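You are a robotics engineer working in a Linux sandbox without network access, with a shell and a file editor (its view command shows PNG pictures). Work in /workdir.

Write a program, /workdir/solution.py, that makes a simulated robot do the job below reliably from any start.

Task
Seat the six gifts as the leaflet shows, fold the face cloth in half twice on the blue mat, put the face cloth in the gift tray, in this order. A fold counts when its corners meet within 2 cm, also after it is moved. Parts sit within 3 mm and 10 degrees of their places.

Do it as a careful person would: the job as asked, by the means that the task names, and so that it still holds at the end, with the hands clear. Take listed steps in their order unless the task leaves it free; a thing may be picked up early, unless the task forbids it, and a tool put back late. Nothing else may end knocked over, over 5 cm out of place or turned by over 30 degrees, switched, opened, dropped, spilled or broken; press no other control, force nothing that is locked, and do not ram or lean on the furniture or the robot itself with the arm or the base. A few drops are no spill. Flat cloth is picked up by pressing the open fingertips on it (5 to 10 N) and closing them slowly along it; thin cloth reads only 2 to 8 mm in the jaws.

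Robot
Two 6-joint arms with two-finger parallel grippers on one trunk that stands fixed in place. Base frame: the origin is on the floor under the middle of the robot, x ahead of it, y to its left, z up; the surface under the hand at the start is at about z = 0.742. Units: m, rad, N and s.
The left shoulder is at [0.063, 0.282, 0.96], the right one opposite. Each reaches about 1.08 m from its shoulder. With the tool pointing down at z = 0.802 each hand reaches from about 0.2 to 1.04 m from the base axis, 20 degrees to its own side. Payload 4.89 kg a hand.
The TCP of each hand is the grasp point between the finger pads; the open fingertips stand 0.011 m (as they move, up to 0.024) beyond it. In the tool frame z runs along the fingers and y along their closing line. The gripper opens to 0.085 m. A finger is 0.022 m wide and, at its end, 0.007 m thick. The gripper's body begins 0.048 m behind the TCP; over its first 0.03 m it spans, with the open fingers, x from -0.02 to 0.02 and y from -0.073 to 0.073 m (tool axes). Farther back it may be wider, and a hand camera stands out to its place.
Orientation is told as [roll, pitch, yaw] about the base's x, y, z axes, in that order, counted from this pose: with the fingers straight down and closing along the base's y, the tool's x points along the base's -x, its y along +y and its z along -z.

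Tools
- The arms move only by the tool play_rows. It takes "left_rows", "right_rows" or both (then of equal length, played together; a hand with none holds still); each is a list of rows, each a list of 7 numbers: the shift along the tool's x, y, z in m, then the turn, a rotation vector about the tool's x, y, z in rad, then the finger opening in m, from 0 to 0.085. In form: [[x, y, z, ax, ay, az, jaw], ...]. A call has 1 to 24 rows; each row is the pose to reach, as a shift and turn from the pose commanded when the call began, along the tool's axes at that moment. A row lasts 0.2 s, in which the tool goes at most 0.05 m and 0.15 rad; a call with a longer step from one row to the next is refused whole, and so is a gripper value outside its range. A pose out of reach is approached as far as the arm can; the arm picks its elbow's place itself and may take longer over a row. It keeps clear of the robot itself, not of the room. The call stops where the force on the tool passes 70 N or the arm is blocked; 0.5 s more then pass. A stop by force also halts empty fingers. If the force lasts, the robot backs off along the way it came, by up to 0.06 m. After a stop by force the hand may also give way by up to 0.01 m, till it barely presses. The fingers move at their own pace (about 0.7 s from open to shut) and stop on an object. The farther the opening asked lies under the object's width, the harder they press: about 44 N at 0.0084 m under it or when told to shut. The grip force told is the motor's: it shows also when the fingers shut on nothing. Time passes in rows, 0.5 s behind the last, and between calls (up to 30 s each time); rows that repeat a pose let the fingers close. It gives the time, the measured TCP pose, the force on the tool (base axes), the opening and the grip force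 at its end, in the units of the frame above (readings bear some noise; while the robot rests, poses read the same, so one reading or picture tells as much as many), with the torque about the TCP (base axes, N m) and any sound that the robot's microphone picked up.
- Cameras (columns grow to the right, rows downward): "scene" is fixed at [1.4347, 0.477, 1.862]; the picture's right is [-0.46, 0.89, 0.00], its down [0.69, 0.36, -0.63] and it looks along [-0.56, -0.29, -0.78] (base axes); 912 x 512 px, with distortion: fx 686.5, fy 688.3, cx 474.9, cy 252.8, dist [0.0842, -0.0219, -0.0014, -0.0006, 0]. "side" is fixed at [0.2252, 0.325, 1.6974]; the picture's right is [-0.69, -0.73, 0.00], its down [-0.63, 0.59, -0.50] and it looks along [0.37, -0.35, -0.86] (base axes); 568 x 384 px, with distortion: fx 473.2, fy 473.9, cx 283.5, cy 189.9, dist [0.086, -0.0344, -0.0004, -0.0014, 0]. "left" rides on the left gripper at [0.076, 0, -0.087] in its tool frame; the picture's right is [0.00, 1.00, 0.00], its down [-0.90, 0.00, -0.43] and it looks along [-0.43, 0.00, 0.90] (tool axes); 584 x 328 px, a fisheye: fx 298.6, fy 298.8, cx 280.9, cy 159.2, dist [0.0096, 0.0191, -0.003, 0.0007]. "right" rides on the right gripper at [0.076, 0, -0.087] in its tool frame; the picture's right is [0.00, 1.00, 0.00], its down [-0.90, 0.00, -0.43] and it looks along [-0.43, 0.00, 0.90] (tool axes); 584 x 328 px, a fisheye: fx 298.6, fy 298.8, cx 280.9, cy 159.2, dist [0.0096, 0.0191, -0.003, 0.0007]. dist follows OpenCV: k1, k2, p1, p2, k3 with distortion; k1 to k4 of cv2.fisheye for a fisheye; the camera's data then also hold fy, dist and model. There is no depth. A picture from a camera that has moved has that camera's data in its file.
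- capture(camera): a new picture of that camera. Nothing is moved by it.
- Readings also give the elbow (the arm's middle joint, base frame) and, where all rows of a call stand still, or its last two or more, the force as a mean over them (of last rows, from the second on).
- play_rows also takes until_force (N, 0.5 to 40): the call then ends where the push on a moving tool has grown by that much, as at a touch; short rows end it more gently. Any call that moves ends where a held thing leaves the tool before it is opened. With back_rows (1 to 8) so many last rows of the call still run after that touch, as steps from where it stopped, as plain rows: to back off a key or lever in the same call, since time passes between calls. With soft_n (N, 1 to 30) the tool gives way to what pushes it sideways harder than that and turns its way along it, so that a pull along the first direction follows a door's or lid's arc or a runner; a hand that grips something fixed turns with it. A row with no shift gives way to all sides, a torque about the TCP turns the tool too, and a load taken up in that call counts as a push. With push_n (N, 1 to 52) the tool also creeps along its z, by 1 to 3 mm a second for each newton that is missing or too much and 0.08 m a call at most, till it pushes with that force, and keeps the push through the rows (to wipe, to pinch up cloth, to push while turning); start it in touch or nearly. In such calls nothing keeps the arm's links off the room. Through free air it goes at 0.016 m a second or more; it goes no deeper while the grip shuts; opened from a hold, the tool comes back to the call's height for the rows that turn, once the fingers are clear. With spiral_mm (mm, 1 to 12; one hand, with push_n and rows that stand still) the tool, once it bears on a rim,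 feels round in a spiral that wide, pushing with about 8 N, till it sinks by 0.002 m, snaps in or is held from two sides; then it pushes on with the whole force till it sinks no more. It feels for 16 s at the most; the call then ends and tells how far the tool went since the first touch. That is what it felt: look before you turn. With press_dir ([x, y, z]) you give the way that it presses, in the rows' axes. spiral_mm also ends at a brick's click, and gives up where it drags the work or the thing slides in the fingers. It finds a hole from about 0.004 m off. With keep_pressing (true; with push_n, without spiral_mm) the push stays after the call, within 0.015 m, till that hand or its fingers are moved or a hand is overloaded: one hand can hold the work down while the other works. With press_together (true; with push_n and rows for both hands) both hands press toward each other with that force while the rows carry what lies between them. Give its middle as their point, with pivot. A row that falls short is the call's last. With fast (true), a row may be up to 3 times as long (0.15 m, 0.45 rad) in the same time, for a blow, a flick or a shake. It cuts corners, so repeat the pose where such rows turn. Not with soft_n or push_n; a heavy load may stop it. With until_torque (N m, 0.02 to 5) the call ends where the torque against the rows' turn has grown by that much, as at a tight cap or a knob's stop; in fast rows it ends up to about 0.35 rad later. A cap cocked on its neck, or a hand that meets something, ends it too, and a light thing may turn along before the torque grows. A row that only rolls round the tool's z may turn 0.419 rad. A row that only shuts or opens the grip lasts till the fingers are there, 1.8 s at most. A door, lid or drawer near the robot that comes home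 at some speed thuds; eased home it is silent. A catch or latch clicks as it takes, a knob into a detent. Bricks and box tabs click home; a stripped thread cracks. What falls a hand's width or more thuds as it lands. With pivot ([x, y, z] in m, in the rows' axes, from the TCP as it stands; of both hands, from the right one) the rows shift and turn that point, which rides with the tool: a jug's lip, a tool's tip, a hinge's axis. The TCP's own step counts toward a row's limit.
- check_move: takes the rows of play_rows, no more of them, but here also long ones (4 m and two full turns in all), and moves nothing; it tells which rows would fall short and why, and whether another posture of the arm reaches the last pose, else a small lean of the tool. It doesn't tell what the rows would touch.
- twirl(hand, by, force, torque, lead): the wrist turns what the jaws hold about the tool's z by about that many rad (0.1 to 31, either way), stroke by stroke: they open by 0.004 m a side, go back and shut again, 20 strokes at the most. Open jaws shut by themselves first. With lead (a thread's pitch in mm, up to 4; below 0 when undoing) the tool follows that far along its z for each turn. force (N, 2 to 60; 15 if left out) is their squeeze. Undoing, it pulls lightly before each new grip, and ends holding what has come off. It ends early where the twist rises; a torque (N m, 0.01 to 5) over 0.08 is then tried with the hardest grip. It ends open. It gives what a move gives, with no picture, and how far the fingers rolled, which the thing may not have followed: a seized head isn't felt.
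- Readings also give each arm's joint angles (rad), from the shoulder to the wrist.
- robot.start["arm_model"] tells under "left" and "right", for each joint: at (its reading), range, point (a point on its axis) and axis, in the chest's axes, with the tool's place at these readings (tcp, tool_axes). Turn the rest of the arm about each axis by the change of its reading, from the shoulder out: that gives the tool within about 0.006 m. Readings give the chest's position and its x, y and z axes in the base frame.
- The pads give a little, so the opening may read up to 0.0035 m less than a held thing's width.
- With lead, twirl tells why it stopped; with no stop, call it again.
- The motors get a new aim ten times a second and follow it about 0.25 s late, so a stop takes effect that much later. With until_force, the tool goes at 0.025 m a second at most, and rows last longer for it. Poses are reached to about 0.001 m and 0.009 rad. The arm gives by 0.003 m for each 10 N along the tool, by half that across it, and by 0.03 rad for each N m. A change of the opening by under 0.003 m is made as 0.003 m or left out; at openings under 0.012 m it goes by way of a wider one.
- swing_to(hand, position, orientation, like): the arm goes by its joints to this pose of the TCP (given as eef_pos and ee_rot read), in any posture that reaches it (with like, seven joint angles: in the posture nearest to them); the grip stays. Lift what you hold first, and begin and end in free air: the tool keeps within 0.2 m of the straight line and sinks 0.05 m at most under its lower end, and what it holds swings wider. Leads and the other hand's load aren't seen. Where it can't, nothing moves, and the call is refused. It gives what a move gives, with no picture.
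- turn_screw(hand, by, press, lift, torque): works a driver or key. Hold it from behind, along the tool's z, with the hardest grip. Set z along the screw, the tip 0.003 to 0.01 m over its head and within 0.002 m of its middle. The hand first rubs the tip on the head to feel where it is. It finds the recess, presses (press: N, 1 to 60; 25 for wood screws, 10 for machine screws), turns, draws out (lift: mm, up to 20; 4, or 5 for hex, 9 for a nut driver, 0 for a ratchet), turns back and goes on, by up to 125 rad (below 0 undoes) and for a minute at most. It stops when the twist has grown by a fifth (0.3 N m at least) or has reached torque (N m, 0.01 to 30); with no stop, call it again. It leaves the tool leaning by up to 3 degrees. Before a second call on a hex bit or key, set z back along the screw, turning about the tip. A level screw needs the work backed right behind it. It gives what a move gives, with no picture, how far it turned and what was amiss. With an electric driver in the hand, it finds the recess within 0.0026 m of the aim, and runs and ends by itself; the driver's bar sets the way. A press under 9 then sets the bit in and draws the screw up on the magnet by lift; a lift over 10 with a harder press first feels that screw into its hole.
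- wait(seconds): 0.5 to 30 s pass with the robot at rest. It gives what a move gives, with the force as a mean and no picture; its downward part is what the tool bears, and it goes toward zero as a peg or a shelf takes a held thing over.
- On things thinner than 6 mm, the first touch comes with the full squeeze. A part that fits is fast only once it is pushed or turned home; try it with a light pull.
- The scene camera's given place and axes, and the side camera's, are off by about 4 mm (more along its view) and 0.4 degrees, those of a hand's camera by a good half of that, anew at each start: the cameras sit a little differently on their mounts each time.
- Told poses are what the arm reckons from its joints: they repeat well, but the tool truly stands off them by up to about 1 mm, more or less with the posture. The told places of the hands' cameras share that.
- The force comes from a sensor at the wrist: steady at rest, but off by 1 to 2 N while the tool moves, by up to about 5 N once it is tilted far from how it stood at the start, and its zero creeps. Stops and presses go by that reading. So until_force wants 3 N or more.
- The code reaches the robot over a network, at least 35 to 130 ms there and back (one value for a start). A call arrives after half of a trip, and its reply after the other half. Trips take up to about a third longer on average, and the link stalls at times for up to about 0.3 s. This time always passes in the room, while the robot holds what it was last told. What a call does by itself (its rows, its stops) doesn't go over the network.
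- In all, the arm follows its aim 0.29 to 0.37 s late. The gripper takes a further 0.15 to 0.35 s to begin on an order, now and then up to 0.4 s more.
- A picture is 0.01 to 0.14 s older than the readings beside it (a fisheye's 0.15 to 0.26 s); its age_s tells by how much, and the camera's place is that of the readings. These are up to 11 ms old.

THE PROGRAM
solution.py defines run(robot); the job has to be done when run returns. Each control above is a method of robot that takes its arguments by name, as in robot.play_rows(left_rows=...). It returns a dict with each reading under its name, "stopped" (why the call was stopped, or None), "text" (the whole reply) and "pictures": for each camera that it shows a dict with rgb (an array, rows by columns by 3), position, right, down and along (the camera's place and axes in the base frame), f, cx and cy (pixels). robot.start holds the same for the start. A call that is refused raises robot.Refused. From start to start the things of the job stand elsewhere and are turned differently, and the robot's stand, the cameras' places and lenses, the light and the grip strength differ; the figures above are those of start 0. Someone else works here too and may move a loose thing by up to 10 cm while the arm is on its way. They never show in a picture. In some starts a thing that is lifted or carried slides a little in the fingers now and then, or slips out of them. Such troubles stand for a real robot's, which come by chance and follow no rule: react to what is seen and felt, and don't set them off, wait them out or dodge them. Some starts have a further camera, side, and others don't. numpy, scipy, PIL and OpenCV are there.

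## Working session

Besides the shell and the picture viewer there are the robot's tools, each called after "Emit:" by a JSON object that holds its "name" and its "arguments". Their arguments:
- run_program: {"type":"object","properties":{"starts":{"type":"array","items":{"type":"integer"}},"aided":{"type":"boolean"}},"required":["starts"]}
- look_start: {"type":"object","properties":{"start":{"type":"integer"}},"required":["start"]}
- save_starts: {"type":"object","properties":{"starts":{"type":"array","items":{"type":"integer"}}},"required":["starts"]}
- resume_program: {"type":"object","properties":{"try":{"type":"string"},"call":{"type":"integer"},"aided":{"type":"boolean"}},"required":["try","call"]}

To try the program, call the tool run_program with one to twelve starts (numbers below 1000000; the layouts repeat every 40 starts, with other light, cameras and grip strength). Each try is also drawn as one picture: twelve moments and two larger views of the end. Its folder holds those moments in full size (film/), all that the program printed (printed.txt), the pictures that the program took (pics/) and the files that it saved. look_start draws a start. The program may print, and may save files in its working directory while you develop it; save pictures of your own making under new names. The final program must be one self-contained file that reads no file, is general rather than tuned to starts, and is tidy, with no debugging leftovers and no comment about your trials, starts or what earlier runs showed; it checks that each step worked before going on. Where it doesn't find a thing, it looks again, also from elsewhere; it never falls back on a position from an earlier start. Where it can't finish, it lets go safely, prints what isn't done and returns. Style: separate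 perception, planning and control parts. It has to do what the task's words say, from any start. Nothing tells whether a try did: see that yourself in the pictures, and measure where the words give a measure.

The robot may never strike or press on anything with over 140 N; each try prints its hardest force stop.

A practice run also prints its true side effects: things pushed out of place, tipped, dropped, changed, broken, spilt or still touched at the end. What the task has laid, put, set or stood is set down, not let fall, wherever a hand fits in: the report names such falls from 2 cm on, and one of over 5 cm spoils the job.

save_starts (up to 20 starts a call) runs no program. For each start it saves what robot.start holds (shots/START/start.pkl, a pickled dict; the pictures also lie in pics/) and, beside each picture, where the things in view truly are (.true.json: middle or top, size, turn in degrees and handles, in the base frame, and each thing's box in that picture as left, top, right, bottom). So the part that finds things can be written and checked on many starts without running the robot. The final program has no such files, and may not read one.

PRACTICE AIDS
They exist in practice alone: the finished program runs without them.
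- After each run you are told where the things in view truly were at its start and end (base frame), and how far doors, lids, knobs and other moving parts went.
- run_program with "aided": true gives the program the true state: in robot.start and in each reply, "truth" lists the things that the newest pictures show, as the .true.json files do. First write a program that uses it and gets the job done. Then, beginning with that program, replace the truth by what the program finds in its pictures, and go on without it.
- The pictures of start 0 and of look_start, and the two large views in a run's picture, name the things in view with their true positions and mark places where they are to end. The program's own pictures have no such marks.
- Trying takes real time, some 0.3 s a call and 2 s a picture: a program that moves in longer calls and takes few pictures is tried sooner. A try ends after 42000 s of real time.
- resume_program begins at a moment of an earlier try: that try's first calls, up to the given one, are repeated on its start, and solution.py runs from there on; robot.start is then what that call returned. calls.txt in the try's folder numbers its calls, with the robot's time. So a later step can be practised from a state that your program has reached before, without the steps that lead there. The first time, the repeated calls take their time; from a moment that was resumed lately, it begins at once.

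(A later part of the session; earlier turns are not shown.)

View /workdir/v/m0.png

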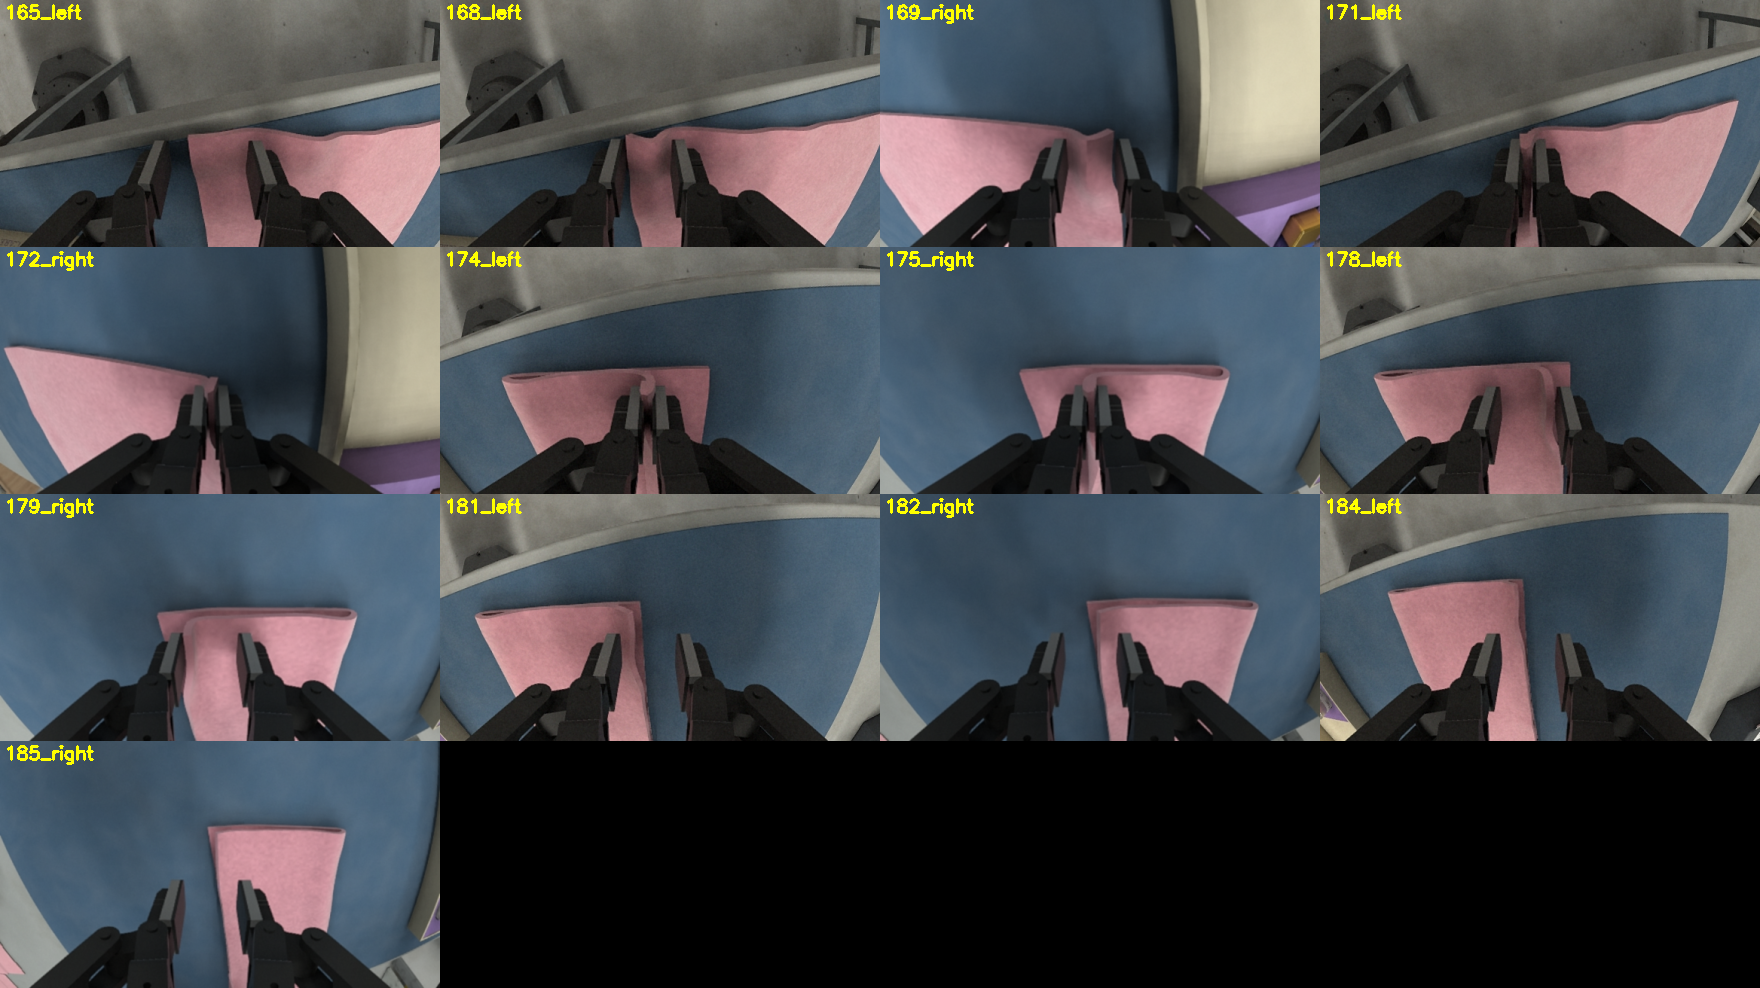

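```bash
cd /workdir && ls && wc -l src/*.py
```

```text
build.py
cv.py
cz.py
dev.py
ed.py
exp
lg.sh
montage.py
pics
pv.py
res.py
runs
shots
sol.py
solution.py
src
start0
t
v
   67 src/00_head.py
   80 src/10_geometry.py
  378 src/20_see.py
   90 src/25_see_cloth.py
  284 src/40_plan.py
  285 src/45_plan_cloth.py
  467 src/60_control.py
   79 src/65_control_cloth.py
   18 src/90_run.py
 1748 total
```

```bash
cd /workdir && cat src/00_head.py src/10_geometry.py src/20_see.py
```

```text
"""Pack the face care gift tray: seat six gifts, fold the face cloth twice, lay it in the tray.

The file has five parts: the things of the job, geometry, perception, planning and control.
Lengths are in metres, angles in radians, and a flat pose is (x, y, yaw) in the base frame.
"""
import itertools
import time
from collections import namedtuple
from contextlib import suppress

import cv2
import numpy as np
from scipy import ndimage
from scipy.optimize import least_squares
from scipy.spatial.transform import Rotation

# ======================================================================================
# The things of the job
# ======================================================================================

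HANDS = ("left", "right")
TABLE = 0.742
MAT = np.array([0.744, 0.456])

# The leaflet is an A3 sheet on a stand that leans back from the mat.
LEAFLET_WIDTH, LEAFLET_DEPTH, LEAFLET_HEIGHT = 0.42, 0.14, 0.263

# In the tray's frame y points from the insert to the compartment for the cloth.
TRAY = np.array([0.21, 0.29])
TRAY_RIM = TABLE + 0.035
TRAY_FLOOR = TABLE + 0.004
INSERT_TOP = TABLE + 0.034
POCKET_FLOOR = TABLE + 0.024
INSERT = (-0.1014, 0.1014, -0.1416, -0.0356)
COMPARTMENT = (-0.099, 0.099, -0.033, 0.139)

# period: the turn after which a gift looks the same again (0 for a round one).
# pocket: its place in the tray's frame, as the leaflet shows it.
# bands: the colours of its top along its length, as (colour, width, from, to).
Gift = namedtuple("Gift", "name width length height period pocket bands")
GIFTS = (
    Gift("face cream jar", 0.048, 0.048, 0.036, 0, (-0.0698, -0.0885),
         (("silver", 0.048, -0.024, 0.024),)),
    Gift("serum bottle", 0.028, 0.075, 0.024, 2 * np.pi, (-0.0154, -0.0885),
         (("yellow", 0.023, 0.017, 0.0375), ("white", 0.023, -0.0295, 0.0078))),
    Gift("eye cream pot", 0.034, 0.034, 0.029, 0, (0.0318, -0.0635),
         (("green", 0.034, -0.017, 0.017),)),
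    Gift("lip balm pot", 0.028, 0.028, 0.028, 0, (0.0318, -0.1145),
         (("red", 0.028, -0.014, 0.014),)),
    Gift("honey soap", 0.030, 0.040, 0.025, np.pi, (0.0770, -0.0633),
         (("yellow", 0.03, 0.0083, 0.02), ("white", 0.03, -0.0083, 0.0083),
          ("yellow", 0.03, -0.02, -0.0083))),
    Gift("sea salt soap", 0.030, 0.040, 0.025, np.pi, (0.0770, -0.1137),
         (("azure", 0.03, 0.0083, 0.02), ("white", 0.03, -0.0083, 0.0083),
          ("azure", 0.03, -0.02, -0.0083))),
)
# Where a gift is: its flat pose and the height that it stands on.
Spot = namedtuple("Spot", "pose foot")

CLOTH = 0.25
LAYER = 0.006


class Unfinished(Exception):
    """A step of the job could not be done."""


# ======================================================================================
# Geometry
# ======================================================================================

UP = np.array([0.0, 0.0, 1.0])


def norm(v):
    return np.sqrt(np.square(v).sum(-1))


def unit(v):
    v = np.asarray(v, float)
    return v / np.maximum(norm(v), 1e-12)[..., None]


def wrap(angle, period=2 * np.pi):
    return (angle + period / 2) % period - period / 2


def heading(v):
    return np.arctan2(v[1], v[0])


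def direction(angle):
    return np.stack([np.cos(angle), np.sin(angle)], -1)


def leftward(v):
    return np.stack([-v[..., 1], v[..., 0]], -1)


def turned(points, angle):
    c, s = np.cos(angle), np.sin(angle)
    return np.asarray(points, float) @ np.array([[c, s], [-s, c]])


def to_world(pose, points):
    return turned(points, pose[2]) + pose[:2]


def to_local(pose, points):
    return turned(np.asarray(points, float)[..., :2] - pose[:2], -pose[2])


def at_height(points, z=0.0):
    points = np.asarray(points, float)[..., :2]
    return np.concatenate([points, np.broadcast_to(z, points.shape[:-1])[..., None]], -1)


def box(x0, x1, y0, y1):
    """The corners of a rectangle, counterclockwise."""
    return np.array([[x0, y0], [x1, y0], [x1, y1], [x0, y1]])


def centred_box(size):
    return box(-size[0] / 2, size[0] / 2, -size[1] / 2, size[1] / 2)


def disc(diameter):
    return direction(np.linspace(0, 2 * np.pi, 48, endpoint=False)) * diameter / 2


def box_distance(pose, size, points):
    """How far points lie outside a rectangle; below zero inside it."""
    over = np.abs(to_local(pose, points)) - np.asarray(size) / 2
    return norm(np.maximum(over, 0)) + np.minimum(over.max(-1), 0)


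def along_outline(polygon, spacing, trim=0.0):
    """Points on a counterclockwise polygon with their outward normals."""
    points, normals = [], []
    for a, b in zip(polygon, np.roll(polygon, -1, 0)):
        way, length = unit(b - a), norm(b - a) - 2 * trim
        count = max(1, int(round(length / spacing)))
        points += [a + way * (trim + length * (k + 0.5) / count) for k in range(count)]
        normals += [-leftward(way)] * count
    return np.array(points), np.array(normals)


# ======================================================================================
# Perception
# ======================================================================================

# Chroma is (log red/green, log blue/green). Pictures are balanced so that the mat has this one.
MAT_CHROMA = np.array([-0.23, 0.19])

# Each colour: hue and its tolerance in degrees, least and most saturation, least and most
# log brightness over the mat's.
COLOURS = {
    "mat": (140, 25, 0.16, 0.45, -0.9, 0.4),
    "purple": (62, 22, 0.22, 0.9, -1.0, 1.0),
    "cream": (290, 45, 0.07, 0.35, -0.1, 2.0),
    "pink": (12, 24, 0.17, 0.75, -1.0, 2.0),
    "white": (0, 180, -1.0, 0.18, -0.1, 2.0),
    "silver": (0, 180, -1.0, 0.18, -0.3, 2.0),
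    "green": (218, 28, 0.2, 3.0, -0.8, 2.0),
    "red": (4, 22, 0.5, 3.0, -1.0, 2.0),
    "yellow": (285, 25, 0.3, 3.0, -1.0, 2.0),
    "azure": (155, 18, 0.46, 3.0, -0.5, 2.0),
}

# Mixes of red, green and blue that are higher on a colour than on what may lie around it.
CONTRASTS = {
    "purple": (0, -1, 1), "silver": (0, 1, -1), "white": (0.25, 0, 0.25), "green": (-0.5, 1, -0.5),
    "red": (0.5, -0.5, 0), "yellow": (0.25, 0.25, -0.5), "azure": (-0.7, 0.2, 0.5),
    "cream": (0.6, 0, -0.25),
}


class View:
    """A picture with its camera's model and its balanced colours."""

    def __init__(self, picture, balance=None, mount=None, opening=None):
        self.picture = picture
        self.origin = np.array(picture["position"], float)
        self.axes = np.array([picture[k] for k in ("right", "down", "along")], float)
        self.mount = np.zeros(6) if mount is None else mount
        self.rgb = np.asarray(picture["rgb"], np.float32)
        logs = np.log(cv2.GaussianBlur(self.rgb, (0, 0), 0.7) + 4)
        tone = np.dstack([logs[..., 0] - logs[..., 1], logs[..., 2] - logs[..., 1], logs.mean(-1)])
        self.balance = self._balance(tone, balance)
        self.tone = (tone - self.balance).astype(np.float32)
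        self.clear = np.ones(tone.shape[:2], np.float32)
        if opening is not None:
            self._hide_fingers(opening)
        self._masks = {}

    @staticmethod
    def _balance(tone, earlier):
        pixels = tone[::3, ::3].reshape(-1, 3)
        centre = MAT_CHROMA
        for radius in (0.16, 0.1, 0.08):
            near = pixels[norm(pixels[:, :2] - centre[:2]) < radius]
            if len(near) < 0.03 * len(pixels):
                return np.array([0.0, 0.0, 4.65]) if earlier is None else earlier
            centre = np.median(near, 0)
        return centre - [*MAT_CHROMA, 0.0]

    def _hide_fingers(self, opening):
        tool = self.axes.T @ CAMERA_AXES
        half, tip = opening / 2, finger_reach(opening)
        pad = [(x, y, z) for x in (-0.0125, 0.013) for y, z in (
            (half - 0.001, tip + 0.002), (half + 0.01, tip + 0.002), (half + 0.016, -0.02),
            (half - 0.001, -0.02))]
        link = [(x, y, z) for x in (-0.014, 0.016) for y, z in (
            (half, tip - 0.04), (half + 0.022, tip - 0.04), (0.072, -0.06), (0.012, -0.06))]
        for part, side in itertools.product((pad, link), (1, -1)):
            corners = self.origin + (np.array(part) * [1, side, 1] - CAMERA_PLACE) @ tool.T
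            hull = cv2.convexHull(self.project(corners).astype(np.int32))
            cv2.fillConvexPoly(self.clear, hull, 0.0)

    def project(self, points, mount=None):
        """The pixels at which points of the base frame appear."""
        mount = self.mount if mount is None else mount
        seen = (np.asarray(points, float) - self.origin) @ self.axes.T - mount[:3]
        x, y, z = np.moveaxis(seen + np.cross(seen, mount[3:]), -1, 0)
        lens = self.picture
        k = list(lens.get("dist", ())) + [0.0] * 5
        if lens.get("model") == "fisheye":
            off_axis = np.maximum(np.hypot(x, y), 1e-9)
            angle = np.minimum(np.arctan2(off_axis, z), 1.6)
            t = angle ** 2
            scale = angle * (1 + t * (k[0] + t * (k[1] + t * (k[2] + t * k[3])))) / off_axis
            u, v = x * scale, y * scale
        else:
            a, b = np.clip(np.stack([x, y]) / np.maximum(z, 1e-3), -3, 3)
            t = np.minimum(a * a + b * b, 2.0)
            scale = 1 + t * (k[0] + t * (k[1] + t * k[4]))
            u = a * scale + 2 * k[2] * a * b + k[3] * (t + 2 * a * a)
            v = b * scale + 2 * k[3] * a * b + k[2] * (t + 2 * b * b)
        return np.stack([lens["f"] * u + lens["cx"], lens.get("fy", lens["f"]) * v + lens["cy"]], -1)

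    def mask(self, colour):
        """Where the picture has this colour; "seen" is all that the fingers leave clear."""
        if colour == "seen":
            return self.clear
        if colour not in self._masks:
            hue, spread, pale, vivid, dark, bright = COLOURS[colour]
            u, v, level = np.moveaxis(self.tone, -1, 0)
            strength = np.hypot(u, v)
            match = ((np.abs(wrap(np.arctan2(v, u) - np.radians(hue))) <= np.radians(spread))
                     & (strength > pale) & (strength < vivid) & (level > dark) & (level < bright))
            if colour == "pink":  # in bright light its red is cut off, and only its blue tinge tells
                match |= (self.rgb[..., 0] > 243) & (self.rgb[..., 1] < 247) & (u > 0.02) & (v > 0.04)
            self._masks[colour] = self.clear * match
        return self._masks[colour]

    def shade(self):
        return np.log(self.rgb @ np.float32([0.25, 0.6, 0.15]) + 4)

    def contrast(self, colour):
        red, blue, level = self.balance
        gains = np.exp((red + blue) / 3 - level - np.array([red, 0.0, blue]))
        return self.rgb @ np.float32(gains * CONTRASTS[colour])


def sample(image, pixels):
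    pixels = pixels.astype(np.float32)
    return cv2.remap(image, pixels[..., 0], pixels[..., 1], cv2.INTER_LINEAR)


class Chart:
    """A grid on a level plane, onto which pictures are drawn as if seen from straight above."""

    def __init__(self, pose, size, cell):
        self.pose, self.cell = np.asarray(pose, float), cell
        self.half = np.round(np.asarray(size) / 2 / cell).astype(int)
        columns, rows = (np.arange(2 * h + 1) for h in self.half)
        self.points = self.place(np.stack(np.meshgrid(columns, rows), -1))

    def place(self, cells):
        return to_world(self.pose, (np.asarray(cells) - self.half) * self.cell)

    def cells(self, points):
        return to_local(self.pose, points) / self.cell + self.half

    def draw(self, view, colours, z):
        pixels = view.project(at_height(self.points, z))
        return {colour: sample(view.mask(colour), pixels) for colour in colours}

    def cover(self, layer, polygon, angle):
        """For each cell: the layer's sum under the polygon put there, as an area."""
        corners = turned(polygon, angle - self.pose[2]) / self.cell
        reach = np.ceil(np.abs(corners).max(0)).astype(int)
        fine = np.zeros(4 * (2 * reach[::-1] + 1), np.float32)
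        cv2.fillConvexPoly(fine, np.round((corners + reach) * 4 + 1.5).astype(np.int32), 1.0)
        kernel = cv2.resize(fine, None, fx=0.25, fy=0.25, interpolation=cv2.INTER_AREA)
        kernel *= area(polygon) / kernel.sum()
        return cv2.filter2D(layer, -1, kernel, borderType=cv2.BORDER_CONSTANT)

    def best(self, score, angles):
        """The pose with the highest score, where score(angle) rates every cell."""
        found = []
        for angle in angles:
            _, top, _, cell = cv2.minMaxLoc(score(angle))
            found.append((top, np.array([*self.place(cell), angle])))
        return max(found, key=lambda f: f[0])

    def search(self, score, period, step):
        if not period:
            return self.best(score, [0.0])
        _, pose = self.best(score, np.arange(0, period, step))
        return self.best(score, pose[2] + np.linspace(-0.8, 0.8, 9) * step)


def area(polygon):
    return cv2.contourArea(np.asarray(polygon, np.float32))


def find_mat(views):
    chart = Chart((0.75, 0.0, 0.0), (1.5, 2.0), 0.005)
    layers = [chart.draw(view, ("mat", "seen"), TABLE) for view in views]
    blue, seen = (np.max([layer[k] for layer in layers], 0) for k in ("mat", "seen"))
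    votes = 1.6 * blue - 0.6 * seen
    score, pose = chart.search(lambda a: chart.cover(votes, centred_box(MAT), a), np.pi, 0.05)
    return pose if score > 0.3 * MAT.prod() else None


def find_tray(view, mat, earlier=None):
    """A score from 0 to 1 and the tray's rough pose, turned about as it was earlier."""
    chart = Chart(mat, MAT + 0.2, 0.003)
    layer = chart.draw(view, ("purple", "cream", "mat"), INSERT_TOP)
    insert, compartment = box(*INSERT), box(*COMPARTMENT)

    def score(angle):
        if earlier is not None and np.cos(angle - earlier[2]) < 0:
            return np.zeros_like(layer["mat"])
        purple = chart.cover(layer["purple"] - layer["mat"], insert, angle) / area(insert)
        cream = chart.cover(layer["cream"] - layer["mat"], compartment, angle) / area(compartment)
        return purple * (0.75 + 0.25 * cream)

    return chart.search(score, 2 * np.pi, 0.1)


def leaflet_side(views, mat):
    """At which long side of the mat the leaflet stands: 1 for the mat's +y, or -1."""
    rim, outward = along_outline(box(-0.5, 0.5, 0, 1), 0.1)
    spots = np.stack([rim - 0.04 * outward, rim + 0.04 * outward])
    flat, z = spots * [LEAFLET_WIDTH, LEAFLET_DEPTH], TABLE + spots[..., 1] * LEAFLET_HEIGHT
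    guesses = list(itertools.product((1, -1), np.arange(-0.2, 0.21, 0.015),
                                     np.arange(-0.01, 0.051, 0.01), np.arange(-0.09, 0.091, 0.03)))
    points = np.array([
        at_height(to_world(mat, side * to_world(np.array([x, MAT[1] / 2 + gap, twist]), flat)), z)
        for side, x, gap, twist in guesses])
    scores = np.zeros(len(guesses))
    for view in views:
        pixels = view.project(points).reshape(len(guesses), -1, 2)
        paper = view.mask("white") * np.clip(view.tone[..., 2], 0, 0.6)
        bright, seen = (sample(image, pixels).reshape(len(guesses), 2, -1)
                        for image in (paper, view.clear))
        scores += (np.clip(bright[:, 0] - bright[:, 1], -0.2, 0.2) * seen.min(1)).mean(1)
    return guesses[scores.argmax()][0]


def top_outline(gift, margin=0.0):
    if not gift.period:
        return disc(gift.width + 2 * margin)
    return centred_box(np.array([gift.width, gift.length]) + 2 * margin)


def band_outline(gift, band):
    _, width, start, end = band
    return box(-width / 2, width / 2, start, end) if gift.period else disc(width)


def find_gift(view, gift, chart, foot, allowed):
    """Match the colours of the gift's top; gives a score from 0 to 1 and the pose."""
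    own = {band[0] for band in gift.bands}
    layer = chart.draw(view, own | {"seen"}, foot + gift.height)
    alike = np.max([layer[colour] for colour in own] + [0.6 * (1 - layer["seen"])], 0)
    inner, outer = top_outline(gift, 0.003), top_outline(gift, 0.011)

    def score(angle):
        shares = [chart.cover(layer[band[0]], band_outline(gift, band), angle)
                  / area(band_outline(gift, band)) for band in gift.bands]
        around = chart.cover(alike, outer, angle) - chart.cover(alike, inner, angle)
        inside = np.prod(np.clip(shares, 0, 1), 0) ** (1 / len(shares))
        return np.float32(allowed * inside * (1 - around / (area(outer) - area(inner))))

    return chart.search(score, gift.period, 0.2)


Edge = namedtuple("Edge", "points normals z colour")


def trace_edge(view, edge, pose, span):
    """Look for a modelled edge along its normals.

    Gives the pixels found, the normals in the picture, which points are in view and which of
    those show an edge.
    """
    steps = np.linspace(-span, span, 2 * int(span / 0.00025) + 1)
    lines = edge.points[:, None] + edge.normals[:, None] * steps[:, None]
    pixels = view.project(at_height(to_world(pose, lines), edge.z))
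    fall = -ndimage.gaussian_filter1d(sample(view.contrast(edge.colour), pixels), 2.5, order=1)
    peak = np.clip(fall.argmax(1), 1, len(steps) - 2)
    rows = np.arange(len(peak))
    before, top, after = (fall[rows, peak + k] for k in (-1, 0, 1))
    across = (pixels[rows, peak + 1] - pixels[rows, peak - 1]) / 2
    fraction = np.clip((after - before) / np.maximum(2 * (2 * top - before - after), 1e-9), -1, 1)
    in_view = sample(view.clear, pixels).min(1) > 0.99
    found = pixels[rows, peak] + fraction[:, None] * across
    return found, unit(across), in_view, in_view & (top > 0.012)


def fit_edges(shots, pose, spans, fit_mount=False):
    """Refine a pose, and if asked the camera's mount, so that modelled edges meet those seen.

    shots are pairs of a view and an edge. Gives the pose, the mount, and for each shot how many
    points agree with the fit and how many are in view.
    """
    guess = np.concatenate([pose, shots[0][0].mount])
    doubt = np.array([0.02, 0.02, 0.3] + [0.0015] * 3 + [0.002] * 3)[:9 if fit_mount else 3]
    change = np.zeros(len(doubt))

    def state(change):
        return guess + np.pad(change * doubt, (0, 9 - len(doubt)))

    def misses(change):
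        q = state(change)
        return [((view.project(at_height(to_world(q, edge.points), edge.z), q[3:]) - found)
                 * across).sum(1)[shown]
                for (view, edge), (found, across, _, shown) in zip(shots, traces)]

    def costs(change):
        miss, scale = np.concatenate(misses(change)), span / 0.0025
        return np.concatenate([np.sign(miss) * scale * np.log1p((miss / scale) ** 2) ** 0.5, change])

    for span in spans:
        for view, _ in shots:
            view.mount = state(change)[3:]
        traces = [trace_edge(view, edge, state(change), span) for view, edge in shots]
        change = least_squares(costs, change, max_nfev=30).x
    counts = [((np.abs(miss) < 1.3).sum(), trace[2].sum())
              for miss, trace in zip(misses(change), traces)]
    return state(change)[:3], state(change)[3:], np.array(counts)


def tray_shots(view, tray):
    """The insert's outline (its inner side's foot, if that shows) and the tray's far rims."""
    camera, shots = to_local(tray, view.origin), []
    for outline, colour, top in ((box(*INSERT), "purple", INSERT_TOP),
                                 (centred_box(TRAY), "cream", TRAY_RIM)):
        points, normals = along_outline(outline, 0.004, 0.004)
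        facing = ((camera - points) * normals).sum(1) > 0
        for outward in ((0, -1), (1, 0), (0, 1), (-1, 0)):
            side = (normals @ outward > 0.5) & ~(facing & (colour == "cream"))
            z = TRAY_FLOOR if outward == (0, 1) and facing[side].any() else top
            shots.append((view, Edge(points[side], normals[side], z, colour)))
    return [(view, edge) for view, edge in shots if len(edge.points)]


def measure_tray(view, tray):
    """The tray's exact pose from a close view, or None if it is not about where it was."""
    shots = tray_shots(view, tray)
    pose, _, counts = fit_edges(shots, tray, (0.008, 0.004, 0.002))
    ends = np.array([abs(edge.normals[0, 0]) > 0.5 for _, edge in shots])
    chart = Chart(pose, (0.4, 0.5), 0.003)
    purple = chart.draw(view, ["purple"], INSERT_TOP)["purple"]
    x, y = np.moveaxis(to_local(pose, chart.points), -1, 0)
    stray = (np.abs(x) > INSERT[1] + 0.006) | (y < INSERT[2] - 0.006) | (y > INSERT[3] + 0.025)
    agrees = all(agreeing >= max(10, 0.35 * in_view)
                 for agreeing, in_view in (counts[ends].sum(0), counts[~ends].sum(0)))
    return pose if agrees and purple[stray].sum() < 0.1 * purple.sum() else None


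def gift_edges(gift, pose, foot, camera):
    """The edges of a gift's top, less those whose side shows behind them."""
    edges, top = [], foot + gift.height
    for band in gift.bands:
        points, normals = along_outline(band_outline(gift, band), 0.0015, 0.002 * bool(gift.period))
        slant = ((to_local(pose, camera) - points) * normals).sum(1) / (camera[2] - top)
        inner = box_distance(np.zeros(3), (gift.width, gift.length), points + 0.002 * normals) < 0
        keep = (slant < 0.05) | (inner & bool(gift.period))
        edges.append(Edge(points[keep], normals[keep], top, band[0]))
    return edges


def measure_gift(view, gift, spot):
    """The gift's exact spot from a close view, or None if its top does not show there."""
    edges = gift_edges(gift, spot.pose, spot.foot, view.origin)
    pose, _, counts = fit_edges([(view, edge) for edge in edges], spot.pose, (0.005, 0.003, 0.002))
    agreeing, in_view = counts.sum(0)
    return Spot(pose, spot.foot) if agreeing > max(10, 0.45 * in_view) else None


def sits_in(views, gift, pocket):
    """Whether a gift is down in its pocket; views from two sides also tell its height."""
    chart = Chart(pocket.pose, (0.13, 0.13), 0.001)
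    rows, offsets = [(0, 0, 0.05)], [0.0]
    for view in views:
        score, pose = find_gift(view, gift, chart, pocket.foot,
                                norm(chart.points - pocket.pose[:2]) < 0.015)
        spot = measure_gift(view, gift, Spot(pose, pocket.foot)) if score > 0.3 else None
        if spot is None:
            continue
        if gift.period and abs(wrap(spot.pose[2] - pocket.pose[2], gift.period)) > np.radians(8):
            return False
        ray = at_height(spot.pose, pocket.foot + gift.height) - view.origin
        rows += [(1, 0, -ray[0] / ray[2]), (0, 1, -ray[1] / ray[2])]
        offsets += list(spot.pose[:2] - pocket.pose[:2])
    miss = np.linalg.lstsq(np.array(rows), np.array(offsets), rcond=None)[0]
    return len(rows) > 1 and norm(miss[:2]) < 0.0027 and miss[2] < 0.004


def spot_gift(view, gift, chart, tray):
    """The likeliest spot of a gift on the table, in the compartment or on the insert."""
    x, y = np.moveaxis(to_local(tray, chart.points), -1, 0)
    raised = (np.abs(x) < TRAY[0] / 2) & (y > -TRAY[1] / 2) & (y < INSERT[3])
    found = [(*find_gift(view, gift, chart, foot, allowed), foot)
             for foot, allowed in ((TABLE, ~raised), (INSERT_TOP - 0.004, raised)) if allowed.any()]
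    score, pose, foot = max(found, key=lambda f: f[0])
    if box_distance(tray, TRAY, pose) < 0:
        foot = max(foot, TRAY_FLOOR)
    return score, Spot(pose, foot)
```

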